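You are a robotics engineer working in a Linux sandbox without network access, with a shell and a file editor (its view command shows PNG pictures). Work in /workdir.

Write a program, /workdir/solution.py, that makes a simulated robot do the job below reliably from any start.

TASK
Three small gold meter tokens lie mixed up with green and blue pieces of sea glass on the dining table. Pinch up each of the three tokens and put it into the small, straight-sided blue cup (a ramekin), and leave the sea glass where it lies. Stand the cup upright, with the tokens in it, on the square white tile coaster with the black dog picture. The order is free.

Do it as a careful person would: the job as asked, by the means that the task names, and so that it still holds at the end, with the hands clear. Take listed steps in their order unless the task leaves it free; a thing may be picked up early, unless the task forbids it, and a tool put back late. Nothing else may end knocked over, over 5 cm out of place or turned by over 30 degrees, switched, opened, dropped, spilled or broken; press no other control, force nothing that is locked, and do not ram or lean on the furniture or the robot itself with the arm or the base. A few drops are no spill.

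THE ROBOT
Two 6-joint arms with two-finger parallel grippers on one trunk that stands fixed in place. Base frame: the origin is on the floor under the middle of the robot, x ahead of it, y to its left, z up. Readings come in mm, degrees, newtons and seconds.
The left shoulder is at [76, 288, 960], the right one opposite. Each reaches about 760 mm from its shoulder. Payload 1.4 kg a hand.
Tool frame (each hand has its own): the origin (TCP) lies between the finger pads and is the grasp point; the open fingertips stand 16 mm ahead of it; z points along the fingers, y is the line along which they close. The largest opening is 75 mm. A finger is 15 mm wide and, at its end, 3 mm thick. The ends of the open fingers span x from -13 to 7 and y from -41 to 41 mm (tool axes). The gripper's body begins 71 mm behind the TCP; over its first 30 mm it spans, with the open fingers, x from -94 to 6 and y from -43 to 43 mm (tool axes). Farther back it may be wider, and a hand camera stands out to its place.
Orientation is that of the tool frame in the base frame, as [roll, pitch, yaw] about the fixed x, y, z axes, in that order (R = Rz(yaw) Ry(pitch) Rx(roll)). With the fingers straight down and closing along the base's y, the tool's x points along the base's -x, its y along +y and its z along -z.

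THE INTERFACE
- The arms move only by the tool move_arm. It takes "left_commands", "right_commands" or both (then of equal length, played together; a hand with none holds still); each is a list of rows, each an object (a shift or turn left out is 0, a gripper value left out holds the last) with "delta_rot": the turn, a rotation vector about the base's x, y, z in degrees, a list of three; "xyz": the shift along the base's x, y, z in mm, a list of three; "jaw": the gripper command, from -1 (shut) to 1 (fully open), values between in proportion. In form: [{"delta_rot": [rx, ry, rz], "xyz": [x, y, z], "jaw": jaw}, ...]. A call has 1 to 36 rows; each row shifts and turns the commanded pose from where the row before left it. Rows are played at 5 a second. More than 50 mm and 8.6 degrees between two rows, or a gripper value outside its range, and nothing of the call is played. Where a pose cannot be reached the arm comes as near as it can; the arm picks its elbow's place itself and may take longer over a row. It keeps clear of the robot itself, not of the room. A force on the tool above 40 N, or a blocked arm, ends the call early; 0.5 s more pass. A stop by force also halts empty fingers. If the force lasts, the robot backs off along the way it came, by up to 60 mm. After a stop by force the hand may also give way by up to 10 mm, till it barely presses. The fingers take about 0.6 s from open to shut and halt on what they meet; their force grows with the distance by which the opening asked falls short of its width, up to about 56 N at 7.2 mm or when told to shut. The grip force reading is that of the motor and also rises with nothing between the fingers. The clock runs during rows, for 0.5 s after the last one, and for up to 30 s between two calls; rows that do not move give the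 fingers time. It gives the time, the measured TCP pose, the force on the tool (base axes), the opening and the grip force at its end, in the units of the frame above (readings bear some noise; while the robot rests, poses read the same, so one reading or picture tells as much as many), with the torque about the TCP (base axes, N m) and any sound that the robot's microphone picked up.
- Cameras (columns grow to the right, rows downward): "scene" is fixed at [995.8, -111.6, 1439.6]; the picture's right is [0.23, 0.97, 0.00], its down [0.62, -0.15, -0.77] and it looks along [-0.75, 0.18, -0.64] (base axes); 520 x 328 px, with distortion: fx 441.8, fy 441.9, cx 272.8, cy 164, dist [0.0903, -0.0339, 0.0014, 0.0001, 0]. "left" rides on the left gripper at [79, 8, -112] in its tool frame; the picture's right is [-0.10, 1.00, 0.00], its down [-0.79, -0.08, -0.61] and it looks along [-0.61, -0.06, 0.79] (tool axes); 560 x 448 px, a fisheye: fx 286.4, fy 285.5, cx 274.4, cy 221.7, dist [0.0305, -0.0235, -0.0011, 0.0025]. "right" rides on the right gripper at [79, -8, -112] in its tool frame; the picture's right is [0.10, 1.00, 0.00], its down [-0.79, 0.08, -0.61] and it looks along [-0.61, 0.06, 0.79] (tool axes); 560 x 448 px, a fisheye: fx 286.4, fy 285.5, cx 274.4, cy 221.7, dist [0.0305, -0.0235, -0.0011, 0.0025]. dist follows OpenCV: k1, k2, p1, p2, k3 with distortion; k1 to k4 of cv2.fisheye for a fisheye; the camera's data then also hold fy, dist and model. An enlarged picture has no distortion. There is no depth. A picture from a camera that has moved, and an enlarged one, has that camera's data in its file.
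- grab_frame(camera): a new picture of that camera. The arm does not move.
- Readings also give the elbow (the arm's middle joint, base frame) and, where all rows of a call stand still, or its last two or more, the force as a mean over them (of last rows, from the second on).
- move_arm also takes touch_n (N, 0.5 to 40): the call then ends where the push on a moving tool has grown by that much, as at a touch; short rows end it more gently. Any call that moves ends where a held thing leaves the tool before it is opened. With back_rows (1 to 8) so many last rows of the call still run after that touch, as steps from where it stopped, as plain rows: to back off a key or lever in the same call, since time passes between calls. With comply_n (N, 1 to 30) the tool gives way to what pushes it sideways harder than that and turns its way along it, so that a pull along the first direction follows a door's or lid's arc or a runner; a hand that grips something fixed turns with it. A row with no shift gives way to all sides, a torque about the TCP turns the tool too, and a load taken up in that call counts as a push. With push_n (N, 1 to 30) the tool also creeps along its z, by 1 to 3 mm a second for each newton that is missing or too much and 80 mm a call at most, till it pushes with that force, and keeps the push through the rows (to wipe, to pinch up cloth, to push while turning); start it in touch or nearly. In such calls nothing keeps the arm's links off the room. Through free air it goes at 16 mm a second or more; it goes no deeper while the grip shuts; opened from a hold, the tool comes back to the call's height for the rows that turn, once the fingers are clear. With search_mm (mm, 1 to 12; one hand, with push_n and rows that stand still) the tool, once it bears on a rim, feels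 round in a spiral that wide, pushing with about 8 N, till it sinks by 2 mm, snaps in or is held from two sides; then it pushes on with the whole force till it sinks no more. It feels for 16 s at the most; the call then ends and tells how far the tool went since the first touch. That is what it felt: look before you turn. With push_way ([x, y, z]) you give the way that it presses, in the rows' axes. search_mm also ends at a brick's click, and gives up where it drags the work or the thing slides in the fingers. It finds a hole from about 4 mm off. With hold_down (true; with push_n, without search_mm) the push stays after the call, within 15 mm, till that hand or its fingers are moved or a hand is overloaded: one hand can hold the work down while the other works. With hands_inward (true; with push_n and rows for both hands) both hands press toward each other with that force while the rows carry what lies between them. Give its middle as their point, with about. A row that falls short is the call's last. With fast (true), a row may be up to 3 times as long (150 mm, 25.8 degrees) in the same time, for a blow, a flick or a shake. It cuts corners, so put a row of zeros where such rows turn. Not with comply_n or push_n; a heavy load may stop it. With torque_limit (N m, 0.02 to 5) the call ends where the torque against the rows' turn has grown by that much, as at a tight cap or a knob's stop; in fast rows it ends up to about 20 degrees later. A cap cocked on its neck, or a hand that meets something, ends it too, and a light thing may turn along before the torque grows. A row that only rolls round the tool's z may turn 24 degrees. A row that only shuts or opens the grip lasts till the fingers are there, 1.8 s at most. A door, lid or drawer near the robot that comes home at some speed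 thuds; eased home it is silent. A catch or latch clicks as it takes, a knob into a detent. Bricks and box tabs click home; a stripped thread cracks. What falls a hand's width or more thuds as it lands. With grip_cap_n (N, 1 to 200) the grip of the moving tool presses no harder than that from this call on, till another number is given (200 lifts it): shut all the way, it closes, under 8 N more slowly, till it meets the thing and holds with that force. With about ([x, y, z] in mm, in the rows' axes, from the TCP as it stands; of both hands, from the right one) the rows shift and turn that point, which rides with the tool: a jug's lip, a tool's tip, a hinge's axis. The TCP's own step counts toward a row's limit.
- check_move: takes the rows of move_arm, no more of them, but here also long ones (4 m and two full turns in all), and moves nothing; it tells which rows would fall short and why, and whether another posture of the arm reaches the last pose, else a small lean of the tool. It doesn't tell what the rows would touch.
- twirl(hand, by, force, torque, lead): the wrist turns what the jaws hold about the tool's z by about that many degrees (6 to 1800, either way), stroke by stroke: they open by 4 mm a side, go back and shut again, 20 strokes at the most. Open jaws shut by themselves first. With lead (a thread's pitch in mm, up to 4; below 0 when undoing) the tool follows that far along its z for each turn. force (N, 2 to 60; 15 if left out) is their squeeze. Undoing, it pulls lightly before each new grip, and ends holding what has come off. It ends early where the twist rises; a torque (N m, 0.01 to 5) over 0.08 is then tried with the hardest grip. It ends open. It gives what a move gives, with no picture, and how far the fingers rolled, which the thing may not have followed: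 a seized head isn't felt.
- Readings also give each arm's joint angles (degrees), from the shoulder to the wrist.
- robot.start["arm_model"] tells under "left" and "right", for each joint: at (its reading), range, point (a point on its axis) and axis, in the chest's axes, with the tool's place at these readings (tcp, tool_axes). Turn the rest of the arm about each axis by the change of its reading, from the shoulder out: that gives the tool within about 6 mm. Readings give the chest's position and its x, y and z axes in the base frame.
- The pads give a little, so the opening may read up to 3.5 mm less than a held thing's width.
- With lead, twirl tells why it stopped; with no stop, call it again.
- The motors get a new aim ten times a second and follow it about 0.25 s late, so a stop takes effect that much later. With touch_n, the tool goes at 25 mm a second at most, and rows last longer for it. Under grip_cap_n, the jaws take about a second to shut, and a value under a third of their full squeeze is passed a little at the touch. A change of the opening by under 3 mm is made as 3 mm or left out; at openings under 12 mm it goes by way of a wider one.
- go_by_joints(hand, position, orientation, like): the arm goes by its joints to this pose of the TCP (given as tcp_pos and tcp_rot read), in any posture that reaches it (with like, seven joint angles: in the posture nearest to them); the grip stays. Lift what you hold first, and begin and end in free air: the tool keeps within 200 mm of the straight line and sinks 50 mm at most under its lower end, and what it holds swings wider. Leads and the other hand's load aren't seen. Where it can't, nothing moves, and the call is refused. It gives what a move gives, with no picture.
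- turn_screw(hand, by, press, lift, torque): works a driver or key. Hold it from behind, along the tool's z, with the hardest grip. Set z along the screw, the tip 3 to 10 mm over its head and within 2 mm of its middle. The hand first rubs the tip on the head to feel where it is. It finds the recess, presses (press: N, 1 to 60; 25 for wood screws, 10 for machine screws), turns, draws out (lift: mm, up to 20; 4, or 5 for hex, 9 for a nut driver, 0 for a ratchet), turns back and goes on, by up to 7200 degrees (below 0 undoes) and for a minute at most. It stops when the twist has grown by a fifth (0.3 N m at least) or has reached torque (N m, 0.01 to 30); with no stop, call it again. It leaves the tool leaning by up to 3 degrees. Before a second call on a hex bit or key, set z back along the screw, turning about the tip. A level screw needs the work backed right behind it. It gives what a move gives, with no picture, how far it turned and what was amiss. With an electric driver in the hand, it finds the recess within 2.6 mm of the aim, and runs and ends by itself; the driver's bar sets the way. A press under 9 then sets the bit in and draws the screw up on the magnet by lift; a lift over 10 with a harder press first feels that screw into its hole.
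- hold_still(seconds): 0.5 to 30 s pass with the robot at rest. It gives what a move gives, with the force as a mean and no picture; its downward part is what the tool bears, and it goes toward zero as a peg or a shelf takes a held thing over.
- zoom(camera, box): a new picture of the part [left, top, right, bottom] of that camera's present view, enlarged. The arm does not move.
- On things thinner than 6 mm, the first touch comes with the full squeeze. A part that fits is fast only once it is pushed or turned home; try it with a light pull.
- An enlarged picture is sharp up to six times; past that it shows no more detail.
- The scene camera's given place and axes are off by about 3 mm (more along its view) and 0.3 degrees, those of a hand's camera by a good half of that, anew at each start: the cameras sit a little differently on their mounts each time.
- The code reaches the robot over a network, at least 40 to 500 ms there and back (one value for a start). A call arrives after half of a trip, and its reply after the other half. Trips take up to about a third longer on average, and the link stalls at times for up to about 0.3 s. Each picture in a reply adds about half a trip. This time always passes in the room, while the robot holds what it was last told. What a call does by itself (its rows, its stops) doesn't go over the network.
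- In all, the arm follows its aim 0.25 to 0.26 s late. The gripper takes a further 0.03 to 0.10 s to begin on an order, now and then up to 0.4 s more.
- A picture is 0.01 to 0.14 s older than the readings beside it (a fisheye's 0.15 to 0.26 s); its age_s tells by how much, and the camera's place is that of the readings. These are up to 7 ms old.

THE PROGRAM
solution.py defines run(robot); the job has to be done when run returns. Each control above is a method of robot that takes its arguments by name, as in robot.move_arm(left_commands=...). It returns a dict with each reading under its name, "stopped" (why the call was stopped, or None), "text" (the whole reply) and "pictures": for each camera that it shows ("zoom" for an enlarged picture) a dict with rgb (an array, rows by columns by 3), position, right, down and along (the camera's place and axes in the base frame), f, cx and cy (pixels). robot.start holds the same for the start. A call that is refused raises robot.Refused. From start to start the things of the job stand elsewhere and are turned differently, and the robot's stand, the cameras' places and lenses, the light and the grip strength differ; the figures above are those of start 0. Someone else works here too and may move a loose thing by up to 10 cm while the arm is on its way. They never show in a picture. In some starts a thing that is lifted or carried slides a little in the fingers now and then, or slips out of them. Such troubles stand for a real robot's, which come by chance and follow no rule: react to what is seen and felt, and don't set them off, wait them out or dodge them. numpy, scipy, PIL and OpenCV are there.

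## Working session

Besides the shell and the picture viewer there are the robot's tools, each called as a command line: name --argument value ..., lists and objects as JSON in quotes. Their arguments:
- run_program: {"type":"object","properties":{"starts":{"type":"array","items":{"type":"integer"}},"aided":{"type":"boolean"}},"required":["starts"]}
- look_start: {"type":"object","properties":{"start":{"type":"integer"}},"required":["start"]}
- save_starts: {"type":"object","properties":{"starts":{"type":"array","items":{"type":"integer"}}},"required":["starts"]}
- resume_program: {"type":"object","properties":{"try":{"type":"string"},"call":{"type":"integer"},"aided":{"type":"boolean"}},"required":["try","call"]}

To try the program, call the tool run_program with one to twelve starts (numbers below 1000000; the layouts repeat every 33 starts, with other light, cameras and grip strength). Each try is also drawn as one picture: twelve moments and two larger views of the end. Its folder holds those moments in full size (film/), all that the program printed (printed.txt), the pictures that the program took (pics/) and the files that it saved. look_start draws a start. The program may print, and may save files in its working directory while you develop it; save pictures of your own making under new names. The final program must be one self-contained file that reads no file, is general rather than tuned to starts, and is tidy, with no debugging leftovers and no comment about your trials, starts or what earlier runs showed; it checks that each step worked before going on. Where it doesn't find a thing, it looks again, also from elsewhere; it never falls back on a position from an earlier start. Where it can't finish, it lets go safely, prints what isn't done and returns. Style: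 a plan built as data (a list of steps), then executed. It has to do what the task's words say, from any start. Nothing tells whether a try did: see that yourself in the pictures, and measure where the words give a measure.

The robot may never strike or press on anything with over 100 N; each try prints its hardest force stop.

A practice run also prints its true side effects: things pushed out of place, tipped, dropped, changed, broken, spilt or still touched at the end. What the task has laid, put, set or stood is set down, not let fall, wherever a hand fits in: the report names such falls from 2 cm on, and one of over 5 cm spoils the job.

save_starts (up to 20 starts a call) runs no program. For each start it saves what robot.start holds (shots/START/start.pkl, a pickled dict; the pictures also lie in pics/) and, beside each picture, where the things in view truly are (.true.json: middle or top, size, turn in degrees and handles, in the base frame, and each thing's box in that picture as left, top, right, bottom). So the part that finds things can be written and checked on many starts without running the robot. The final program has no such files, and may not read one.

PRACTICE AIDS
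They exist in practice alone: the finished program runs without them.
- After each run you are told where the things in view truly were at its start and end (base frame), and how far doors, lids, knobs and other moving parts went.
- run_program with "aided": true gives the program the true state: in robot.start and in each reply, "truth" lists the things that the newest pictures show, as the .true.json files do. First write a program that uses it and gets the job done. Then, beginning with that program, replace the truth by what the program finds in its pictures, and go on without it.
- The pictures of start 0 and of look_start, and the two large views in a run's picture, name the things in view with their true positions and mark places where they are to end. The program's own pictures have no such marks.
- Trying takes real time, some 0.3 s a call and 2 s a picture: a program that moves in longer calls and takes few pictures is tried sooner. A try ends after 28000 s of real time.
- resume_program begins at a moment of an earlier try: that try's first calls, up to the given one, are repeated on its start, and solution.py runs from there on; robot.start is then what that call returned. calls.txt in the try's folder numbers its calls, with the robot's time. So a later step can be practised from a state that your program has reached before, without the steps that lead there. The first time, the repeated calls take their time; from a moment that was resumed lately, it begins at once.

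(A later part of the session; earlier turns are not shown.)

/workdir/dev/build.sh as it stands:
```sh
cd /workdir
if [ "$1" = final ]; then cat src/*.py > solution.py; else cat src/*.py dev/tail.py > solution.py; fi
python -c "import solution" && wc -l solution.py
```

```bash
cd /workdir && sh dev/build.sh final && sed -n 1,420p solution.py
```

```text
1151 solution.py
"""Put three gold tokens into the blue ramekin and stand it on the dog coaster.

The scene camera gives a top view of the table. The arms' readings are off by
some degrees, so each picture of a hand camera is aligned with the wood grain
in that top view, which tells the hand's true pose. The job is planned as a
list of steps from what is seen, and planned anew whenever a step's check fails.
Lengths are in mm, angles in degrees, places in the base frame.
"""
from contextlib import suppress
from copy import copy
from dataclasses import dataclass, field, replace

import cv2
import numpy as np
from scipy.ndimage import map_coordinates
from scipy.spatial.transform import Rotation

TABLE_Z = 750.0
TOKEN_COUNT = 3
TOKEN_RADIUS, TOKEN_HEIGHT = 12.3, 3.0
GLASS_RADIUS, GLASS_HEIGHT = 12.5, 7.0
CUP_RADIUS, CUP_HEIGHT, CUP_WALL, CUP_FLOOR = 42.0, 42.0, 4.0, 5.5
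COASTER_HALF, COASTER_HEIGHT = 50.0, 8.0
TIP = np.array([4.0, 0.0, 16.5])    # in tool axes: between the fingers' lowest corners when they lean
CAMERA = np.array([79.0, 0.0, -112.0])


class Trouble(Exception):
    """A step did not work out."""


def unit(angle):
    """Horizontal unit vectors for angles."""
    return np.stack([np.cos(np.radians(angle)), np.sin(np.radians(angle))], -1)


def turn(vector):
    """The rotation matrix of a rotation vector."""
    return cv2.Rodrigues(np.radians(np.asarray(vector, float)))[0]


def turn_vector(matrix):
    return Rotation.from_matrix(matrix).as_rotvec(degrees=True)


def at_height(xy, z):
    xy = np.asarray(xy, float)[..., :2]
    return np.concatenate([xy, np.broadcast_to(z, xy.shape[:-1])[..., None]], -1)


def distance(a, b):
    return np.linalg.norm(np.asarray(a)[..., :2] - np.asarray(b)[..., :2], axis=-1)


# ------------------------------------------------------------------ pictures

class View:
    """A picture with the place and the axes of its camera."""

    def __init__(self, picture):
        self.lens = picture
        self.rgb = np.asarray(picture["rgb"], np.float32)
        self.place = np.array(picture["position"], float)
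        axes = np.array([picture[name] for name in ("right", "down", "along")], float).T
        self.axes = Rotation.from_matrix(axes).as_matrix()

    def moved(self, error, pivot):
        """This view with its camera turned about a pivot and shifted."""
        view, rotation = copy(self), turn(error[:3])
        view.axes, view.place = rotation @ self.axes, pivot + rotation @ (self.place - pivot) + error[3:]
        return view

    def on_level(self, rays, z):
        """Where rays, given in the camera's axes, meet the level z."""
        rays = rays @ self.axes.T
        return self.place + rays * (z - self.place[2]) / rays[..., 2:]

    def pixels(self, points):
        """The pixels of points, and whether they lie in the picture."""
        x, y, z = np.moveaxis((points - self.place) @ self.axes, -1, 0)
        off_axis = np.hypot(x, y) + 1e-9
        angle = np.arctan2(off_axis, z)
        k = self.lens.get("dist")
        if self.lens.get("model") == "fisheye":
            radius = angle * np.polyval([*k[3::-1], 1.0], angle ** 2)
        else:
            radius = np.tan(np.minimum(angle, 1.0))
            if k is not None:
                radius = radius * np.polyval([k[1], k[0], 1.0], radius ** 2)
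        u = self.lens["cx"] + self.lens["f"] * x * radius / off_axis
        v = self.lens["cy"] + self.lens.get("fy", self.lens["f"]) * y * radius / off_axis
        rows, columns = self.rgb.shape[:2]
        seen = (u > 1) & (u < columns - 2) & (v > 1) & (v < rows - 2) & (angle < 1.0)
        return np.stack([u, v], -1).astype(np.float32), seen

    def colours(self, points):
        """The colours at a 2D array of points, and which of them are seen."""
        pixels, seen = self.pixels(points)
        colours = cv2.remap(self.rgb, pixels, None, cv2.INTER_LINEAR, borderMode=cv2.BORDER_REPLICATE)
        return colours, seen

    def box_round(self, points):
        """The part of the picture that holds the points, or None."""
        pixels = self.pixels(np.asarray(points, float))[0].reshape(-1, 2)
        size = self.rgb.shape[1::-1]
        low, high = np.clip(pixels.min(0), 0, size), np.clip(pixels.max(0), 0, size)
        return [int(v) for v in (*low, *high)] if (high - low).min() > 12 else None


class Grid:
    """A raster over the table: rows run along x, columns along y."""

    def __init__(self, low, high, step):
        self.low, self.step = np.array(low, float), step
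        lines = [np.arange(a, b, step) for a, b in zip(low, high)]
        self.xy = np.stack(np.meshgrid(*lines, indexing="ij"), -1)

    @classmethod
    def round(cls, middle, half, step):
        return cls(np.asarray(middle)[:2] - half, np.asarray(middle)[:2] + half, step)

    def top_view(self, views, z):
        """The views blended on the level z, and where any of them sees it."""
        total, weights = 0.0, 0.0
        for view in views:
            colours, seen = view.colours(at_height(self.xy, z))
            inset = cv2.distanceTransform(seen.astype(np.uint8), cv2.DIST_L2, 3)
            weight = np.minimum(inset, 25) ** 2 + 1e-6
            total, weights = total + colours * weight[..., None], weights + weight
        return (total / weights[..., None]).astype(np.float32), weights > 0.5

    def read(self, image, xy):
        """An image's values at places, given as a 2D array of them."""
        index = ((xy - self.low) / self.step).astype(np.float32)
        return cv2.remap(np.asarray(image, np.float32), index[..., 1], index[..., 0],
                         cv2.INTER_LINEAR, borderMode=cv2.BORDER_REPLICATE)


WORK_AREA = Grid((220, -460), (720, 460), 1.0)


def blur(image, sigma):
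    return cv2.GaussianBlur(np.asarray(image, np.float32), (0, 0), sigma)


def shrink(mask, by):
    kernel = cv2.getStructuringElement(cv2.MORPH_ELLIPSE, (2 * by + 1, 2 * by + 1))
    return cv2.erode(mask.astype(np.uint8), kernel) > 0


def grow(mask, by):
    return ~shrink(~mask, by)


def warmth(image):
    """High on wood and gold, near zero on white and grey, below zero on blue."""
    return (image[..., 0] - image[..., 2]) / (image[..., 0] + image[..., 2] + 12)


def brightness(image):
    return np.log(image.mean(-1) + 8)


def peaks(score, least, apart):
    """The indices of a score's local maxima, best first."""
    top = cv2.dilate(score, np.ones((2 * apart + 1, 2 * apart + 1), np.uint8))
    found = np.argwhere((score >= top) & (score > least))
    return [tuple(index) for index in sorted(found, key=lambda index: -score[tuple(index)])]


# ------------------------------------------------------------ finding things

def is_cool(image):
    """Green or blue, as the sea glass and the cup are."""
    return np.maximum(image[..., 1], image[..., 2]) > 1.12 * image[..., 0] + 3


class Top:
    """A top view of one level, with the edges in it."""

    def __init__(self, views, grid, z, faint=0.05):
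        self.grid = grid
        self.image, self.seen = grid.top_view(views, z)
        down, across = np.gradient(blur(np.log(self.image + 8), 0.5 / grid.step), grid.step, axis=(0, 1))
        doubled = ((down + 1j * across) ** 2).mean(-1)
        self.edges = shrink(self.seen, 2) * doubled / (np.abs(doubled) + faint ** 2)

    def offsets(self, reach):
        line = np.arange(-int(reach / self.grid.step), int(reach / self.grid.step) + 1) * self.grid.step
        return line[:, None] + 1j * line

    def share(self, mask, radius):
        """The share of a mask in the disc round each place."""
        disc = np.abs(self.offsets(radius)) <= radius
        return cv2.filter2D(mask.astype(np.float32), -1, (disc / disc.sum()).astype(np.float32))

    def outline(self, size, inner, outer, sector=True):
        """How well the edges round each place follow the contours of `size` between two values."""
        down, across = np.gradient(size)
        band = (size >= inner) & (size <= outer) & sector
        kernel = band * np.exp(2j * np.arctan2(across, down)) / band.sum()
        return sum(cv2.filter2D(part(self.edges).astype(np.float32), -1, part(kernel).astype(np.float32),
                                borderType=cv2.BORDER_CONSTANT) for part in (np.real, np.imag))

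    def rings(self, inner, outer, towards=0, spread=180):
        offsets = self.offsets(outer + 1)
        sector = np.abs(np.angle(offsets * np.exp(-1j * np.radians(towards)), deg=True)) <= spread
        return self.outline(np.abs(offsets), inner, outer, sector)

    def square(self, angle, inner, outer):
        turned = self.offsets(1.5 * outer) * np.exp(-1j * np.radians(angle))
        return self.outline(np.maximum(np.abs(turned.real), np.abs(turned.imag)), inner, outer)

    def best(self, score):
        index = np.unravel_index(score.argmax(), score.shape)
        return score[index], self.grid.xy[index]


@dataclass
class Edge:
    """The table's near edge."""
    angle: float
    offset: float

    def inside(self, xy):
        """How far places lie in from the edge."""
        return np.asarray(xy)[..., :2] @ unit(self.angle) - self.offset


@dataclass
class Coaster:
    middle: np.ndarray
    angle: float

    def outside(self, xy):
        """How far places lie out from its sides."""
        sides = (np.asarray(xy)[..., :2] - self.middle) @ unit(np.array([self.angle, self.angle + 90])).T
        return np.abs(sides).max(-1) - COASTER_HALF


def find_edge(views):
    """The long line at which the paler floor gives way to the table's wood."""
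    image, seen = WORK_AREA.top_view(views, TABLE_Z)
    slope = np.stack(np.gradient(blur(warmth(image), 1.5)), -1)
    steep = shrink(seen, 6) & (np.linalg.norm(slope, axis=-1) > 0.005)
    places, slope = WORK_AREA.xy[steep], slope[steep] / np.linalg.norm(slope[steep], axis=-1)[:, None]
    lines = []
    for angle in np.arange(-70, 70, 0.5):
        votes, offsets = np.histogram(places[slope @ unit(angle) > 0.95] @ unit(angle), np.arange(0, 600))
        votes = np.convolve(votes, [1, 2, 3, 2, 1], "same")
        lines.append((votes.max(), angle, offsets[votes.argmax()] + 0.5))
    return Edge(*max(lines)[1:])


def find_cup(views, grid, foot_z, least=0.35):
    """The middle of the blue cup's rim, or None."""
    top = Top(views, grid, foot_z + CUP_HEIGHT, 0.03)
    blue = top.share(is_cool(top.image) & top.seen, CUP_RADIUS)
    score, xy = top.best(top.rings(CUP_RADIUS - CUP_WALL - 1.5, CUP_RADIUS + 1.5) * np.minimum(blue / 0.5, 1))
    return at_height(xy, foot_z) if score > least else None


def find_coaster(views, grid, edge, least=0.25):
    """The white square on the table, or None. The cup may hide half of it."""
    top = Top(views, grid, TABLE_Z + COASTER_HEIGHT - 1, 0.03)
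    on_table, light = edge.inside(grid.xy) > 15, brightness(top.image)
    usual = np.median(light[top.seen & on_table]) if (top.seen & on_table).any() else np.inf
    white = top.seen & (warmth(top.image) < 0.33) & ~is_cool(top.image) & (light > usual - 0.1)
    likely = on_table * np.minimum(top.share(white, COASTER_HALF) / 0.25, 1)
    squares = [(*top.best(top.square(angle, COASTER_HALF - 3, COASTER_HALF + 2) * likely), angle)
               for angle in range(0, 90, 3)]
    score, xy, angle = max(squares, key=lambda square: square[0])
    return Coaster(xy, angle) if score > least else None


def find_tokens(views, grid, allowed, wanted):
    """The places of golden discs that are full of rings. Faint ones count only up to the number wanted."""
    top = Top(views, grid, TABLE_Z + TOKEN_HEIGHT)
    sides = np.sort([top.rings(4.5, TOKEN_RADIUS + 1, angle, 60) for angle in range(0, 360, 60)], 0)
    golden = np.clip(top.share(warmth(top.image), TOKEN_RADIUS) / 0.27, 0, 1)
    score = sides[:3].mean(0) * top.share(np.abs(top.edges), TOKEN_RADIUS) * golden
    score *= allowed & (top.share(is_cool(top.image) | ~top.seen, TOKEN_RADIUS) < 0.3)
    return [grid.xy[index] for rank, index in enumerate(peaks(score, 0.12, int(14 / grid.step)))
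            if rank < wanted or score[index] > 0.2]


def find_glass(views, grid):
    image, seen = grid.top_view(views, TABLE_Z + GLASS_HEIGHT / 2)
    _, _, stats, middles = cv2.connectedComponentsWithStats(
        grow(shrink(is_cool(image) & seen, 3), 3).astype(np.uint8))
    areas = stats[:, cv2.CC_STAT_AREA] * grid.step ** 2
    return [at_height(grid.low + middle[::-1] * grid.step, TABLE_Z)
            for middle, area in zip(middles, areas) if 120 < area < 900]


def holds_gold(view, cup):
    """Whether gold shows on the floor of the cup."""
    grid = Grid.round(cup, CUP_RADIUS, 1.0)
    image, seen = grid.top_view([view], cup[2] + CUP_FLOOR + TOKEN_HEIGHT)
    return (seen & (distance(grid.xy, cup) < CUP_RADIUS - 2 * CUP_WALL) & (warmth(image) > 0.15)).sum() > 60


def find_token_rim(view, expected, reach):
    """The middle of a token from close by, or None. Its face may mirror anything, so its rim alone counts."""
    top = Top([view], Grid.round(expected, reach + 16, 0.25), expected[2] + TOKEN_HEIGHT - 0.5, 0.08)
    sides = [top.rings(TOKEN_RADIUS - 2.3, TOKEN_RADIUS + 0.3, angle, 45) for angle in range(0, 360, 45)]
    far_side = np.angle(complex(*(expected - view.place)[:2]), deg=True)
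    beyond = np.maximum(top.rings(TOKEN_RADIUS + 0.5, TOKEN_RADIUS + 3, far_side, 50), 0)
    rim = np.sort(sides, 0)[:6].mean(0) - 0.3 * beyond    # a ring with another one beyond it is not the rim
    score, xy = top.best(rim * (distance(top.grid.xy, expected) < reach))
    return at_height(xy, expected[2]) if score > 0.28 else None


def find_fingertips(view, behind, tip, axes, opening):
    """How far the fingertips are off their expected place. `behind` shows the same with the fingers wide open."""
    corners = np.array([(-22, 0, 0), (-8, 0, 16.5), (4.5, 0, 16.5), (4.5, 3.1, 16.5), (5, 7.5, -10)])
    outward = 0.35 * np.array([(0, -1, 0), (0, -1, 0), (1, 0, 0.6), (0, 1, 0)])
    outline = np.linspace(corners[:-1], corners[1:], 12)[1:-1] + [0, opening / 2, 0]
    shifts = Grid.round((0, 0), 7, 0.2).xy.reshape(-1, 1, 2) @ view.axes.T[:2]
    covered = copy(view)
    covered.rgb = np.minimum(np.abs(blur(np.log((view.rgb + 8) / (behind.rgb + 8)), 1)).max(-1), 0.3)
    found = []
    for mirror in ([1, 1, 1], [1, -1, 1]):
        outside, inside = (
            covered.colours(tip + shifts + ((outline + way * outward) * mirror - TIP).reshape(-1, 3) @ axes.T)[0]
            for way in (1, -1))
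        found.append(shifts[(inside - outside).mean(1).argmax(), 0])
    return np.mean(found, 0)


# ------------------------------------- aligning hand pictures with the grain

class Grain:
    """The table's wood grain, as the scene camera sees it from above."""

    PATCH = 16
    ROUNDS = ((36, 3, 3.0, 6.0), (10, 1, 0.7, 2.0), (5, 0, 0.3, 1.0))    # reach, slack, degrees, mm
    USUAL_ERROR = np.array([4, 4, 4, 8, 8, 8])

    def __init__(self, views, edge):
        self.on_table = edge.inside(WORK_AREA.xy) > 0
        self.pattern, self.wood = self.extract(*WORK_AREA.top_view(views, TABLE_Z))

    def extract(self, image, seen):
        """The grain without light and shade, and where there is bare wood."""
        red, green, blue = np.moveaxis(blur(image, 1.2), -1, 0)
        wood = shrink(seen & self.on_table & (blue < 0.75 * red) & (red > 1.1 * green) & (red > 25), 3)

        def mean(values, sigma):
            return blur(values * wood, sigma) / (blur(wood, sigma) + 1e-3)

        tint = np.log(np.maximum(image @ [1, 1, -1.5], 8))
        detail = mean(tint, 1.2) - mean(tint, 7)
        detail /= np.sqrt(mean(detail ** 2, 12) + 0.005 ** 2)
        return np.clip(detail, -2.5, 2.5) * wood, wood

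    def matches(self, view, reach, slack):
        """Patches of a view's grain: their places, and how well they fit at each shift."""
        image, seen = WORK_AREA.top_view([view], TABLE_Z)
        near = distance(WORK_AREA.xy, view.place) < max(2.2 * (view.place[2] - TABLE_Z), 280)
        pattern, wood = self.extract(image, seen & near)
        padded, half = np.pad(self.pattern, reach), self.PATCH
        places, fits = [], []
        for i in range(half, wood.shape[0] - half, 2 * half):
            for j in range(half, wood.shape[1] - half, 2 * half):
                patch = np.s_[i - half:i + half, j - half:j + half]
                if wood[patch].mean() > 0.3 and self.wood[patch].mean() > 0.1:
                    round_it = padded[i - half:i + half + 2 * reach, j - half:j + half + 2 * reach]
                    fit = cv2.matchTemplate(round_it, pattern[patch], cv2.TM_CCORR) / (2 * half) ** 2
                    fits.append(blur(cv2.dilate(fit, np.ones((slack, slack))), slack / 2) if slack else fit)
                    places.append(at_height(WORK_AREA.xy[i, j], TABLE_Z))
        return np.array(places), np.array(fits)

    def align(self, view, pivot, error, random):
        """The turn about the pivot and the shift that lay a view's grain on the table's, and the fit."""
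        for reach, slack, degrees, mm in self.ROUNDS:
            moved = view.moved(error, pivot)
            places, fits = self.matches(moved, reach, slack)
            if len(places) < 12:
                return error, 0.0
            rays = (places - moved.place) @ moved.axes
            slopes = np.array([view.moved(error + 0.1 * e, pivot).on_level(rays, TABLE_Z) - places
                               for e in np.eye(6)])[..., :2] / 0.1

            def fit(changes):
                shifts = np.moveaxis(np.tensordot(changes, slopes, 1), -1, 0) + reach
                which = np.broadcast_to(np.arange(len(fits)), shifts.shape[1:])
                return map_coordinates(fits, [which, *shifts], order=1).sum(-1)

            mean, spread = np.zeros(6), np.diag([degrees ** 2] * 3 + [mm ** 2] * 3)
            for count in [100 * reach] + [800] * 13:
                changes = random.multivariate_normal(mean, spread, count)
                merit = fit(changes) - 0.1 * (((error + changes) / self.USUAL_ERROR) ** 2).sum(-1)
                best = changes[np.argsort(-merit)[:60]]
                mean, spread = best.mean(0), np.cov(best.T) + 0.2 * spread
            error = error + mean
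        return error, fit(mean[None])[0] / len(places)


# ------------------------------------------------------------------ the arms

PARKED = {"left": (230, 400, 985), "right": (230, -400, 985)}
FINGERTIP_BOX = [200, 100, 350, 250]    # the part of a hand's picture round its fingertips


def tool_axes(yaw, lean):
    """The tool's axes when the fingers lean from straight down toward `yaw` and close level."""
    angles = np.stack(np.broadcast_arrays(yaw, 180 - np.asarray(lean)), -1)
    return Rotation.from_euler("ZY", angles, degrees=True).as_matrix()


def hand_points(opening):
    """Points on the outline of the fingers and of the camera, from the tip, in tool axes."""
    points = [(x, y, z) for x in (62, 96) for y in (-24, 0, 24) for z in (-128, -96)]
    for z in np.linspace(-55, TIP[2], 19):
        back = np.interp(z, [-55, -31, -17, 0, 16.5], [-94, -60, -38, -22, -8])
        thickness = np.interp(z, [-55, -22, -10, 16.5], [22, 10, 6, 3])
        points += [(x, side * (opening / 2 + y), z)
                   for x in np.linspace(back, 5, 5) for y in (0, thickness) for side in (-1, 1)]
    return np.array(points) - TIP
```

```bash
cd /workdir && sed -n 420,800p solution.py
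```

```text
    return np.array(points) - TIP


class Joints:
    """An arm's geometry, to tell which poses suit it."""

    def __init__(self, start, side):
        model = start["arm_model"][side]
        chest, origin = np.array(start["chest axes"]), np.array(start["chest position"])
        real = np.linalg.norm(model["axis"], axis=1) > 0.5
        self.angles, self.limits = np.array(model["at"])[real], np.array(model["range"])[real]
        self.points = np.array(model["point"])[real] @ chest + origin
        self.axes = np.array(model["axis"])[real] @ chest
        self.tool = (np.array(model["tool_axes"]) @ chest).T
        self.tip = np.array(model["tcp"]) @ chest + origin + self.tool @ TIP

    def forward(self, angles):
        """For rows of joint angles: the tip, the tool's axes, and the joints' points and axes."""
        rotation, shift = Rotation.identity(len(angles)), np.zeros((len(angles), 3))
        points, axes = [], []
        for point, axis, change in zip(self.points, self.axes, (angles - self.angles).T):
            points.append(rotation.apply(point) + shift)
            axes.append(rotation.apply(axis))
            rotation = rotation * Rotation.from_rotvec(np.outer(change, axis), degrees=True)
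            shift = points[-1] - rotation.apply(point)
        return (rotation.apply(self.tip) + shift, rotation.as_matrix() @ self.tool,
                np.stack(points, 1), np.stack(axes, 1))

    def strain(self, tips, tools):
        """For each pose a cost: it rises toward the joints' limits and a straight elbow."""
        angles = np.tile(self.angles, (len(tools), 1))
        for _ in range(16):
            tip, tool, points, axes = self.forward(angles)
            miss = np.hstack([tips - tip, 200 * np.radians(turn_vector(tools @ tool.transpose(0, 2, 1)))])
            slope = np.concatenate([np.cross(axes, tip[:, None] - points), 200 * axes], -1)
            change = np.degrees(np.linalg.solve(slope @ slope.transpose(0, 2, 1) + 25 * np.eye(6),
                                                slope @ miss[..., None])[..., 0])
            angles += change / np.maximum(np.abs(change).max(1, keepdims=True) / 20, 1)
        spare = np.minimum(angles - self.limits[:, 0], self.limits[:, 1] - angles).min(1)
        upper, lower = points[:, 2] - points[:, 1], points[:, 3] - points[:, 2]
        bend = np.degrees(np.arctan2((np.cross(upper, lower) * axes[:, 2]).sum(1), (upper * lower).sum(1)))
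        cost = np.maximum(55 - bend, 0) ** 2 / 60 + np.maximum(25 - spare, 0) ** 2 / 40
        clear_of_trunk = (tips + tools @ (CAMERA - TIP))[:, 0] > 205
        return np.where((np.abs(miss).max(1) < 1) & (spare > 8) & (bend > 30) & clear_of_trunk, cost, np.inf)


class Arm:
    """Moves one hand. Its poses are true ones: the readings with their error taken off."""

    def __init__(self, robot, side):
        self.robot, self.side = robot, side
        self.joints = Joints(robot.start, side)
        self.error = np.zeros(6)    # the turn about the TCP and the shift from reading to truth
        self.own_tip = TIP          # where its own camera sees the tip, in tool axes
        self.calibrated = False
        self.read(robot.start)
        self.aim = (self.read_place, self.read_axes)

    def read(self, reply):
        self.read_place = np.array(reply[f"{self.side}_tcp_pos"])
        self.read_axes = Rotation.from_euler("xyz", reply[f"{self.side}_tcp_rot"], degrees=True).as_matrix()
        self.opening = reply[f"{self.side}_width"]
        self.support = reply[f"{self.side}_wrist_force"][2]    # the upward force on the tool

    @property
    def axes(self):
        return turn(self.error[:3]) @ self.read_axes

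    @property
    def tip(self):
        return self.read_place + self.error[3:] + self.axes @ self.own_tip

    def play(self, rows, **options):
        """Plays rows, and keeps track of the commanded pose."""
        reply = self.robot.move_arm(**{f"{self.side}_commands": rows}, **options)
        self.read(reply)
        for row in rows:
            self.aim = (self.aim[0] + row.get("xyz", 0), turn(row.get("delta_rot", (0, 0, 0))) @ self.aim[1])
        if reply["stopped"] or any("out of reach" in name for name in reply):
            self.aim = (self.read_place, self.read_axes)
        if reply["stopped"]:
            raise Trouble(f"the {self.side} arm was {reply['stopped']}")

    def send(self, place, axes, pace):
        """Takes the commanded pose straight to a new one, by at most `pace` a row, and rests."""
        shift, rotation = place - self.aim[0], turn_vector(axes @ self.aim[1].T)
        count = int(max(np.linalg.norm(shift) / pace, np.linalg.norm(rotation) / 7)) + 1
        rows = [{"xyz": (shift / count).tolist(), "delta_rot": (rotation / count).tolist()}] * count + [{}]
        for first in range(0, len(rows), 36):
            self.play(rows[first:first + 36])

    def travel(self, tip, axes, pace=40):
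        """Commands a pose; friction leaves the hand some millimetres from it."""
        self.send(tip - axes @ self.own_tip - self.error[3:], turn(self.error[:3]).T @ axes, pace)

    def correct(self, tip, axes, pace=10, lowest=-np.inf):
        """Moves the commanded pose on by what is still missing to a pose."""
        place = self.aim[0] + tip - self.tip - (axes - self.axes) @ self.own_tip
        place[2] = max(place[2], lowest - (axes @ self.own_tip)[2] - self.error[5])
        self.send(place, turn(self.error[:3]).T @ axes @ self.read_axes.T @ self.aim[1], pace)

    def carry(self, tip, axes, pace):
        """Goes across to a pose. Friction lets go on the way, so the command stays at its height or above."""
        self.correct(tip, axes, pace, lowest=tip[2])

    def settle(self, tip, axes, across=2.0, height=4.0, pace=10):
        """Corrects till the hand is at a pose, unless something holds it back."""
        for _ in range(6):
            tilt = np.linalg.norm(turn_vector(axes @ self.axes.T))
            if distance(tip, self.tip) < across and abs(tip[2] - self.tip[2]) < height and tilt < 1.5:
                return
            self.correct(tip, axes, pace)
            if np.linalg.norm(self.aim[0] - self.read_place) > 28:
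                break
        if distance(tip, self.tip) > 3 * across or abs(tip[2] - self.tip[2]) > 3 * height:
            raise Trouble(f"the {self.side} hand does not get to its place")

    def rise(self, z):
        """Goes straight up, in short stages because the joints break free one after the other."""
        start, axes = self.tip, self.axes
        for _ in range(14):
            if self.tip[2] > z - 3:
                return
            self.correct(at_height(start, min(self.tip[2] + 12, z)), axes)
        raise Trouble(f"the {self.side} hand does not come up")

    def touch_down(self, tip, axes):
        """Lowers the hand over a place, in stages, till it bears on something at that height or above.

        It steers only while it is surely free: steering in touch would wind the soft joints up.
        """
        stalls = 0
        for _ in range(24):
            before = self.tip
            stage = np.clip(before[2] - tip[2] - 6, 4, 12)
            free = not stalls and before[2] > tip[2] + 8
            self.correct(at_height(tip if free else before, before[2] - stage), axes if free else self.axes, 4)
            stalls = stalls + 1 if before[2] - self.tip[2] < stage / 3 else 0
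            held_back = self.read_place[2] - self.aim[0][2] > (5 if self.tip[2] < tip[2] + 8 else 16)
            if held_back and stalls >= (2 if self.support > 3.5 else 5):
                return
            if self.tip[2] < tip[2] - 16:
                break
        raise Trouble(f"the {self.side} hand finds nothing to rest on")

    def outward(self, place):
        """The level direction from the shoulder to a place."""
        return at_height((place - self.joints.points[0])[:2] / distance(place, self.joints.points[0]), 0)

    def open_to(self, opening):
        self.play([{"jaw": opening / 37.5 - 1}, {}])

    def shut(self, force):
        self.play([{"jaw": -1}, {}, {}], grip_cap_n=force)

    def park(self):
        self.travel(np.array(PARKED[self.side], float), tool_axes(0, 10))

    def picture(self):
        return View(self.robot.grab_frame(camera=self.side)["pictures"][self.side])

    def close_up(self):
        """An enlarged picture of what is round the fingertips."""
        view = View(self.robot.zoom(camera=self.side, box=FINGERTIP_BOX)["pictures"]["zoom"])
        return view.moved(self.error, self.read_place)

    def calibrate(self):
        """Finds the fingertips in the hand's camera, which never sits quite true on its mount."""
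        self.open_to(75)
        behind = self.close_up()
        self.open_to(NEARLY_SHUT)
        self.own_tip = TIP + find_fingertips(self.close_up(), behind, self.tip, self.axes, self.opening) @ self.axes
        self.calibrated = True


# ------------------------------------------------------------------ planning

HOVER = 60.0              # the tip's height over a thing's foot on the way to it
TOKEN_OPENING, NEARLY_SHUT, RELEASE_OPENING, CUP_OPENING = 36.0, 29.0, 31.0, 36.0
CUP_GRIP_DEPTH = 25.0
CUP_CARRY = 30.0          # the cup's height over the table while it is carried
CENTRED = 10.0            # how far the cup may stand from the coaster's middle
WORK_DEPTH = 200.0        # how far in from the table's edge the hands may search or put the cup aside
AWKWARD = 32.0            # the cost of a pinch above which the cup is rather moved away
YAWS, LEANS = (angles.ravel() for angles in np.meshgrid(np.arange(-85, 86, 10), np.arange(5, 41, 5)))
TOOLS = tool_axes(YAWS, LEANS)
SIGHT = np.outer(np.linspace(0.1, 0.6, 11), CAMERA - TIP)


@dataclass
class Table:
    """What lies where. A thing's place is the middle of its foot."""
    edge: Edge
    coaster: Coaster = None
    cup: np.ndarray = None
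    tokens: list = field(default_factory=list)
    glass: list = field(default_factory=list)
    misses: list = field(default_factory=list)    # the pinches that failed, as (side, way)

    @property
    def goal(self):
        return at_height(self.coaster.middle, TABLE_Z + COASTER_HEIGHT)

    def foot_z(self, xy):
        on_coaster = self.coaster is not None and self.coaster.outside(xy) < 0
        return TABLE_Z + COASTER_HEIGHT * on_coaster


@dataclass
class Way:
    """One of the tool's orientations at a place, with its cost."""
    cost: float
    index: int
    tip: np.ndarray

    @property
    def axes(self):
        return TOOLS[self.index]


@dataclass
class Step:
    action: str
    side: str
    place: np.ndarray = None


def turned(points):
    """Points in tool axes, as they stand from the tip in each of the orientations."""
    return points @ TOOLS.transpose(0, 2, 1)


def room(points, place, radius, height):
    """How far the points stay from a round thing when they come down beside it."""
    return np.where(points[..., 2] < place[2] + height + 6, distance(points, place) - radius, np.inf).min(-1)


def tight(gap, least):
    """The cost of a narrow gap."""
    return np.where(gap < least, np.inf, np.maximum(12 - gap, 0) ** 2 / 6)


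def reach_cost(arm, tips, foot_z):
    askew = np.abs(YAWS - np.degrees(np.arctan2(*(tips - arm.joints.points[0]).T[1::-1])))
    strain = np.maximum(arm.joints.strain(tips, TOOLS), arm.joints.strain(at_height(tips, foot_z + HOVER), TOOLS))
    return strain + askew / 25


def finger_middle(depth):
    """For each orientation: where the fingers' middle is from the tip, at a rim that far above it."""
    points = turned(hand_points(0))
    ahead = (points[..., :2] * unit(YAWS)[:, None]).sum(-1)
    low = points[..., 2] < depth + 2
    middle = (np.where(low, ahead, -np.inf).max(1) + np.where(low, ahead, np.inf).min(1)) / 2
    return at_height(middle[:, None] * unit(YAWS), 0)


def pinch_costs(arm, token, table):
    """The cost of each orientation for pinching a token."""
    points = token + turned(hand_points(TOKEN_OPENING))
    cost = reach_cost(arm, token, token[2]) + (LEANS - 10) ** 2 / 25
    for side, way in table.misses:
        if side == arm.side and distance(way.tip, token) < 30:
            cost += 6 * (np.abs(YAWS - YAWS[way.index]) < 25)
    cost += tight(room(points, table.cup, CUP_RADIUS + 1, CUP_HEIGHT), 4)
    cost += tight(room(token + turned(SIGHT), table.cup, CUP_RADIUS + 1, CUP_HEIGHT), 0) / 2
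    for piece in table.glass:
        cost += tight(room(points, piece, GLASS_RADIUS, GLASS_HEIGHT), -4)
    for other in table.tokens:
        if distance(other, token) > TOKEN_RADIUS:
            cost += tight(room(points, other, TOKEN_RADIUS, TOKEN_HEIGHT), -8)
    low = points[..., 2] < TABLE_Z + COASTER_HEIGHT + 4
    cost += tight(np.where(low, table.coaster.outside(points), np.inf).min(1), 0)
    ends = token + turned(np.outer([-0.5, 0.5], [0, TOKEN_OPENING, 0]))
    return cost + tight(table.edge.inside(ends).min(1) + 4, -6)


def release_costs(arm, cup, stack):
    """The cost of each orientation for laying a token on those in the cup, and the tip's places."""
    height = CUP_FLOOR + TOKEN_HEIGHT * stack + 4
    tips = cup + [0, 0, height] - finger_middle(CUP_HEIGHT - height)
    points = tips[:, None] + turned(hand_points(RELEASE_OPENING))
    within = (points[..., 2] < cup[2] + CUP_HEIGHT + 2) & (distance(points, cup) < 2 * CUP_RADIUS)
    gap = CUP_RADIUS - CUP_WALL - np.where(within, distance(points, cup), 0).max(1)
    return reach_cost(arm, tips, cup[2]) + tight(gap, 3), tips


def change_costs(most_lean):
    """The cost of going from one orientation to another while holding a thing."""
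    lean = np.abs(LEANS[:, None] - LEANS)
    return np.where(lean > most_lean, np.inf, lean / 4 + np.abs(YAWS[:, None] - YAWS) / 40)


def cheapest(costs, tips):
    index = costs.argmin()
    return Way(costs[index], index, np.broadcast_to(tips, (len(costs), 3))[index])


def token_way(arm, token, table):
    """The best pinch of a token from which the arm also gets it into the cup."""
    onward = (change_costs(15) + release_costs(arm, table.cup, 0)[0]).min(1)
    return cheapest(pinch_costs(arm, token, table) + onward, token)


def wall_costs(arm, cup, wall):
    """The cost of each orientation for holding the cup's left (1) or right (-1) wall, and the tip's places."""
    across = at_height(wall * (CUP_RADIUS - CUP_WALL / 2) * unit(YAWS + 90), CUP_HEIGHT - CUP_GRIP_DEPTH)
    tips = cup + across - finger_middle(CUP_GRIP_DEPTH)
    return reach_cost(arm, tips, cup[2]) + np.abs(LEANS - 15) / 4, tips


def carry_costs(arm, cup, spot, wall):
    """As wall_costs, with the cost of also getting the cup to a spot."""
    costs, tips = wall_costs(arm, cup, wall)
    return costs + (change_costs(0) + wall_costs(arm, spot, wall)[0]).min(1), tips


def cup_way(arm, cup, spot):
    """The best grip on the cup's wall with which the arm also gets it to a spot, and which wall."""
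    ways = [(cheapest(*carry_costs(arm, cup, spot, wall)), wall) for wall in (1, -1)]
    return min(ways, key=lambda way: way[0].cost)


def cup_steps(arms, cup, spot):
    """The steps that take the cup to a spot with one hand; none if neither can."""
    costs = {side: cup_way(arm, cup, spot)[0].cost for side, arm in arms.items()}
    side = min(costs, key=costs.get)
    return [Step("grip_cup", side, spot), Step("stand_cup", side, spot)] if costs[side] < np.inf else []


def free_spots(table):
    """Places in the middle of the table at which the cup can stand for a while, the nearest first."""
    spots = at_height(Grid((340, -210), (600, 211), 35).xy.reshape(-1, 2), TABLE_Z)
    depth = table.edge.inside(spots)
    free = (depth > CUP_RADIUS + 15) & (depth < WORK_DEPTH) & (table.coaster.outside(spots) > CUP_RADIUS + 15)
    for thing in table.tokens + table.glass:
        free &= distance(spots, thing) > CUP_RADIUS + GLASS_RADIUS + 15
    return sorted(spots[free], key=lambda spot: distance(spot, table.cup))


def next_token(arms, table, last_side, limit):
    """The steps for the token that is easiest to get into the cup; none if all cost over the limit."""
    ways = [(token_way(arm, token, table).cost + 3 * (side != last_side), side, token)
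            for token in table.tokens for side, arm in arms.items()]
    cost, side, token = min(ways, key=lambda way: way[0])
    return [Step("pinch_token", side, token), Step("lay_token_in_cup", side)] if cost < limit else []


def token_steps(arms, table, last_side):
    """The steps for one more token, and where the cup then stands: it is moved first if it hinders."""
    for limit in (AWKWARD, np.inf):
        if steps := next_token(arms, table, last_side, limit):
            return steps, table.cup
        for spot in [table.goal] + free_spots(table):
            steps = next_token(arms, replace(table, cup=spot), None, limit - 8)
            if steps and (first := cup_steps(arms, table.cup, spot)):
                return first + steps, spot
    return [], table.cup


def coaster_steps(arms, table):
    """The steps that stand the cup on the coaster, by way of a free spot if no hand reaches both."""
    if distance(table.cup, table.goal) <= CENTRED:
        return []
    if steps := cup_steps(arms, table.cup, table.goal):
        return steps
    for spot in free_spots(table):
        if (steps := cup_steps(arms, spot, table.goal)) and (first := cup_steps(arms, table.cup, spot)):
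            return first + steps
    return []


def make_plan(arms, table):
    """The steps that are left: the tokens into the cup, then the cup on the coaster."""
    plan = []
    while table.tokens:
        steps, cup = token_steps(arms, table, plan[-1].side if plan else None)
        if not steps:
            break
        plan += steps
        table = replace(table, cup=cup, tokens=[token for token in table.tokens if token is not steps[-2].place])
```

```bash
cd /workdir && sed -n 800,1200p solution.py
```

```text
        table = replace(table, cup=cup, tokens=[token for token in table.tokens if token is not steps[-2].place])
    return plan + coaster_steps(arms, table)


# ----------------------------------------------------------------- the steps

SEARCH_SPOTS = [(x, y) for y in (0, 130, -130, 260, -260) for x in (340, 440, 540)]
ATTEMPTS = 12


@dataclass
class Grip:
    """How a kind of thing is held."""
    name: str
    force: float
    widths: tuple     # the openings between which the thing is in the fingers
    release: float
    carry_z: float    # the tip's height while the thing is carried


TOKEN_GRIP = Grip("token", 25, (19, 28), RELEASE_OPENING, TABLE_Z + HOVER)
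CUP_GRIP = Grip("cup", 45, (0.8, 14), CUP_OPENING, TABLE_Z + CUP_CARRY + CUP_HEIGHT - CUP_GRIP_DEPTH)


@dataclass
class Load:
    """What a hand holds, and where and how it was taken."""
    arm: Arm
    grip: Grip
    way: Way
    wall: int = 0

    @property
    def held(self):
        return self.grip.widths[0] < self.arm.opening < self.grip.widths[1]

    def check(self):
        if not self.held:
            raise Trouble(f"the {self.grip.name} is not in the fingers")


def nearest(places, place, within):
    return min((other for other in places if distance(other, place) < within),
               key=lambda other: distance(other, place), default=None)


def merged(known, seen):
    """The places seen now, and those known before that are other ones."""
    return seen + [place for place in known if nearest(seen, place, 22) is None]


class Job:
    def __init__(self, robot):
        self.robot = robot
        self.arms = {side: Arm(robot, side) for side in PARKED}
        self.busy = set(self.arms)    # the arms that are not parked
        self.random = np.random.default_rng(0)
        self.table = self.grain = self.load = None
        self.no_tokens = []           # places at which a close look showed no token
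        self.misses = []
        self.in_cup = 0
        self.lost = 0                 # tokens that a search of the whole table did not show

    # Looking

    def survey(self):
        """Finds everything anew: with the scene camera, then with the hands' for what is missing."""
        self.park()
        scene = View(self.robot.grab_frame(camera="scene")["pictures"]["scene"])
        boxes = [scene.box_round([(x, y + width, TABLE_Z) for x in (270, 680) for width in (0, 220)])
                 for y in range(-440, 300, 220)]
        views = [View(self.robot.zoom(camera="scene", box=box)["pictures"]["zoom"]) for box in boxes if box]
        table = self.table = Table(find_edge(views), misses=self.misses)
        self.grain = Grain(views, table.edge)
        self.note(views, WORK_AREA, self.no_tokens)
        spots = [spot for spot in SEARCH_SPOTS if 0 < table.edge.inside(spot) < WORK_DEPTH]
        if table.cup is not None:
            behind = table.cup[:2] - scene.place[:2]
            spots.insert(0, table.cup[:2] + 50 * behind / np.linalg.norm(behind))
        for spot in spots:
            if table.cup is None or table.coaster is None or self.unseen() > self.lost:
                self.search(at_height(spot, TABLE_Z))
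        self.lost = self.unseen()
        if table.cup is None or table.coaster is None:
            raise Trouble("the cup or the coaster is not to be seen")

    def unseen(self):
        """How many tokens are neither on the table nor known to be in the cup."""
        return max(TOKEN_COUNT - self.in_cup - len(self.table.tokens), 0)

    def search(self, spot):
        ways = {arm: cheapest(reach_cost(arm, spot, TABLE_Z + 30) + np.abs(LEANS - 10) / 4, spot)
                for arm in self.arms.values()}
        arm = min(ways, key=lambda arm: ways[arm].cost)
        if ways[arm].cost < np.inf:
            self.hover(arm, ways[arm], TABLE_Z + 30 + HOVER)
            self.note([self.look(arm)], Grid.round(spot, 190, 1.0))

    def note(self, views, grid, no_tokens=()):
        """Enters what the views show of a part of the table, and gives the tokens among it."""
        table = self.table
        table.coaster = find_coaster(views, grid, table.edge, 0.45 if table.coaster else 0.3) or table.coaster
        least = 0.25 if table.cup is None else 0.4
        cup = find_cup(views, grid, TABLE_Z, least)
        if cup is not None and table.foot_z(cup) > TABLE_Z:
            cup = find_cup(views, grid, table.foot_z(cup), least)
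        table.cup = table.cup if cup is None else cup
        free = table.edge.inside(grid.xy) > -10
        if cup is not None:
            free &= distance(grid.xy, cup) > CUP_RADIUS
        for place in no_tokens:
            free &= distance(grid.xy, place) > TOKEN_RADIUS
        tokens = [at_height(token, table.foot_z(token))
                  for token in find_tokens(views, grid, free, TOKEN_COUNT - self.in_cup)]
        table.tokens = merged(table.tokens, tokens)
        table.glass = [piece for piece in merged(table.glass, find_glass(views, grid))
                       if table.edge.inside(piece) > -10 and nearest(table.tokens, piece, 14) is None]
        return tokens

    def look(self, arm):
        """A picture from a hand with its true pose, which also renews the arm's error."""
        view = arm.picture()
        fits, guess = [], arm.error
        for _ in range(8):
            fits.append(self.grain.align(view, arm.read_place, guess, self.random))
            if fits[-1][1] > 0.2:
                break
            guess = self.random.normal(0, 0.6 * Grain.USUAL_ERROR)
        error, fit = max(fits, key=lambda result: result[1])
        if fit > 0.12:
            arm.error = error
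        return view.moved(arm.error, arm.read_place)

    def undone(self):
        """What of the job is not seen to be done."""
        table, items = self.table, []
        if table is None or table.cup is None or table.coaster is None:
            return ["the cup or the coaster was not found"]
        if table.tokens:
            items.append(f"{len(table.tokens)} token(s) still lie on the table")
        if self.unseen():
            items.append(f"{self.unseen()} token(s) are lost from sight, and may have slipped into the cup")
        if distance(table.cup, table.goal) > CENTRED:
            items.append("the cup does not stand on the middle of the coaster")
        return items

    # Moving

    def park(self, but=None):
        for side in sorted(self.busy - {but}):
            self.arms[side].park()
            self.busy.remove(side)

    def hover(self, arm, way, z):
        """Takes a hand over a place, clear of everything on the table."""
        if way.cost == np.inf:
            raise Trouble(f"the {arm.side} hand has no way to its work")
        self.park(but=arm.side)
        if not arm.calibrated:
            arm.calibrate()
        if arm.side not in self.busy:
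            self.busy.add(arm.side)
            arm.travel(at_height(way.tip, z + 15), way.axes)
        else:
            arm.carry(at_height(way.tip, z), way.axes, 20 if self.load else 40)
        if self.load:
            self.load.check()

    def take(self, load):
        """Shuts the fingers on a thing and lifts it."""
        self.load = load
        load.arm.shut(load.grip.force)
        load.check()
        load.arm.rise(load.grip.carry_z)
        load.check()

    def release(self):
        load, self.load = self.load, None
        load.arm.open_to(load.grip.release)

    def let_go(self):
        """Puts back what is held, and lifts the hands clear."""
        if self.load:
            arm, home, carry_z = self.load.arm, self.load.way, self.load.grip.carry_z
            with suppress(Trouble):
                if self.load.held:
                    if distance(arm.tip, home.tip) > 8:
                        arm.rise(carry_z)
                        arm.carry(at_height(home.tip, carry_z), home.axes, 20)
                    arm.touch_down(home.tip, home.axes)
            self.release()
        for side in self.busy:
            with suppress(Trouble):
                self.arms[side].rise(TABLE_Z + COASTER_HEIGHT + HOVER)

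    def token_below(self, arm, token):
        """Takes a hand over a token, turned so that the fingers have room beside it."""
        for _ in range(4):
            way = token_way(arm, token, self.table)
            self.hover(arm, way, self.table.cup[2] + HOVER)
            view = self.look(arm)
            seen = nearest(self.note([view], Grid.round(token, 170, 1.0)), token, 25)
            if seen is None and nearest(self.table.glass, token, 25) is None:
                seen = find_token_rim(view, token, 20)
            if seen is None:
                self.no_tokens.append(token)
                raise Trouble("the token is not where it was")
            token, self.table.tokens = seen, merged(self.table.tokens, [seen])
            if pinch_costs(arm, token, self.table)[way.index] < way.cost + 8:
                return replace(way, tip=token)
        raise Trouble("there is no room to pinch the token")

    def straddle(self, arm, way):
        """Sets the fingertips on the table, one on each side of the token's middle.

        The more upright the fingers are, the more of their width lies ahead of the tip, so the shorter it stays.
        They come down slanting toward the shoulder, which keeps each joint's friction on one side.
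        """
        along, across = at_height(unit(YAWS[way.index] + np.array([0, 90])), 0)
        ahead = along * np.interp(LEANS[way.index], [15, 25, 40], [-3.5, -2.2, 2])
        approach = 3 * arm.outward(way.tip) + [0, 0, 22]
        arm.open_to(TOKEN_OPENING)
        arm.settle(way.tip + [0, 0, HOVER], way.axes, across=4, height=20)
        arm.settle(way.tip + approach, way.axes, across=3)
        token = find_token_rim(arm.picture().moved(arm.error, arm.read_place), way.tip, 12)
        if token is None:
            self.no_tokens.append(way.tip)
            raise Trouble("no token shows under the hand")
        target = token + ahead
        for tolerance in (2.0, 2.5, 3.0, 3.5, 4.0):
            arm.touch_down(target, way.axes)
            arm.open_to(NEARLY_SHUT)
            seen = find_token_rim(arm.close_up(), arm.tip, 14)
            if seen is None:
                raise Trouble("the token is not between the fingers")
            off = seen + ahead - arm.tip
            if abs(off @ along) < tolerance and abs(off @ across) < 4:
                return
            target = at_height(arm.tip + off, token[2])
            arm.open_to(TOKEN_OPENING)
            arm.rise(token[2] + 30)
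            arm.settle(target + approach, way.axes, across=3)
        raise Trouble("the fingers do not come down beside the token")

    def cup_seen(self, view):
        """Renews the cup's place from a hand's picture, and tells how far that is from the one before."""
        before = self.table.cup
        cup = find_cup([view], Grid.round(before, 170, 1.0), before[2])
        if cup is None:
            raise Trouble("the cup is not where it was")
        moved = distance(cup, before)
        self.table.cup = at_height(cup, before[2] if moved < 20 else self.table.foot_z(cup))
        return moved

    def cup_below(self, arm, costs_at):
        """Takes a hand over the cup, turned as is best by the costs and the tips that a function gives."""
        for _ in range(4):
            before = self.table.cup
            way = cheapest(*costs_at(before))
            self.hover(arm, way, before[2] + HOVER)
            if self.cup_seen(self.look(arm)) < 8:
                return replace(way, tip=way.tip + self.table.cup - before)
        raise Trouble("the cup does not stay in its place")

    def spot_below(self, arm, spot):
        """Carries the cup over a spot. One on the coaster follows the coaster."""
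        for _ in range(4):
            costs, tips = wall_costs(arm, spot, self.load.wall)
            way = cheapest(costs + change_costs(0)[self.load.way.index], tips)
            self.hover(arm, way, CUP_GRIP.carry_z)
            view, before = self.look(arm), spot
            if spot[2] > TABLE_Z:
                coaster = find_coaster([view], Grid.round(spot, 190, 1.0), self.table.edge)
                if coaster is None:
                    raise Trouble("the coaster is not where it was")
                self.table.coaster = coaster
                spot = self.table.goal
            if distance(spot, before) < 15:
                return replace(way, tip=way.tip + spot - before), spot
        raise Trouble("the coaster does not stay in its place")

    # The steps of a plan

    def pinch_token(self, arm, token):
        way = token_way(arm, token, self.table)
        try:
            way = self.token_below(arm, token)
            self.straddle(arm, way)
            self.take(Load(arm, TOKEN_GRIP, replace(way, tip=arm.tip)))
        except Trouble:
            self.misses.append((arm.side, way))
            raise
        self.table.tokens = [other for other in self.table.tokens if distance(other, way.tip) > TOKEN_RADIUS]

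    def lay_token_in_cup(self, arm, _):
        def costs_at(cup):
            costs, tips = release_costs(arm, cup, min(self.in_cup, TOKEN_COUNT - 1))
            return costs + change_costs(15)[self.load.way.index], tips

        way = self.cup_below(arm, costs_at)
        arm.settle(at_height(way.tip, self.table.cup[2] + HOVER), way.axes, height=12)
        arm.settle(way.tip + [0, 0, 14], way.axes, across=3)
        arm.settle(way.tip, way.axes, across=3, height=3, pace=5)
        self.load.check()
        self.release()
        arm.rise(self.table.cup[2] + HOVER + 5)
        view = self.look(arm)
        if self.cup_seen(view) > 12 or not holds_gold(view, self.table.cup):
            raise Trouble("the token does not show in the cup")
        self.in_cup += 1

    def grip_cup(self, arm, spot):
        wall = cup_way(arm, self.table.cup, spot)[1]
        way = self.cup_below(arm, lambda cup: carry_costs(arm, cup, spot, wall))
        arm.open_to(CUP_OPENING)
        arm.settle(at_height(way.tip, self.table.cup[2] + HOVER), way.axes, height=12)
        arm.settle(way.tip + [0, 0, 10], way.axes, across=3)
        arm.settle(way.tip, way.axes, height=3, pace=5)
        self.take(Load(arm, CUP_GRIP, way, wall))

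    def stand_cup(self, arm, spot):
        way, spot = self.spot_below(arm, spot)
        arm.settle(at_height(way.tip, CUP_GRIP.carry_z), way.axes, height=12)
        self.load.check()
        arm.touch_down(way.tip, way.axes)
        self.release()
        arm.rise(spot[2] + HOVER + 5)
        self.table.cup = spot
        if self.cup_seen(self.look(arm)) > 20:
            raise Trouble("the cup does not stand where it was set down")


def run(robot):
    job = Job(robot)
    for _ in range(ATTEMPTS):
        try:
            job.let_go()
            job.survey()
            plan = make_plan(job.arms, job.table)
            if not plan:
                break
            for step in plan:
                getattr(job, step.action)(job.arms[step.side], step.place)
        except (Trouble, robot.Refused) as trouble:
            print(f"Looking and planning anew: {trouble}.")
    with suppress(Trouble, robot.Refused):
        job.let_go()
        job.park()
    if undone := job.undone():
        print("Not done, or not seen to be done: " + "; ".join(undone) + ".")
    else:
        print("The tokens are in the cup, which stands on the coaster.")
```

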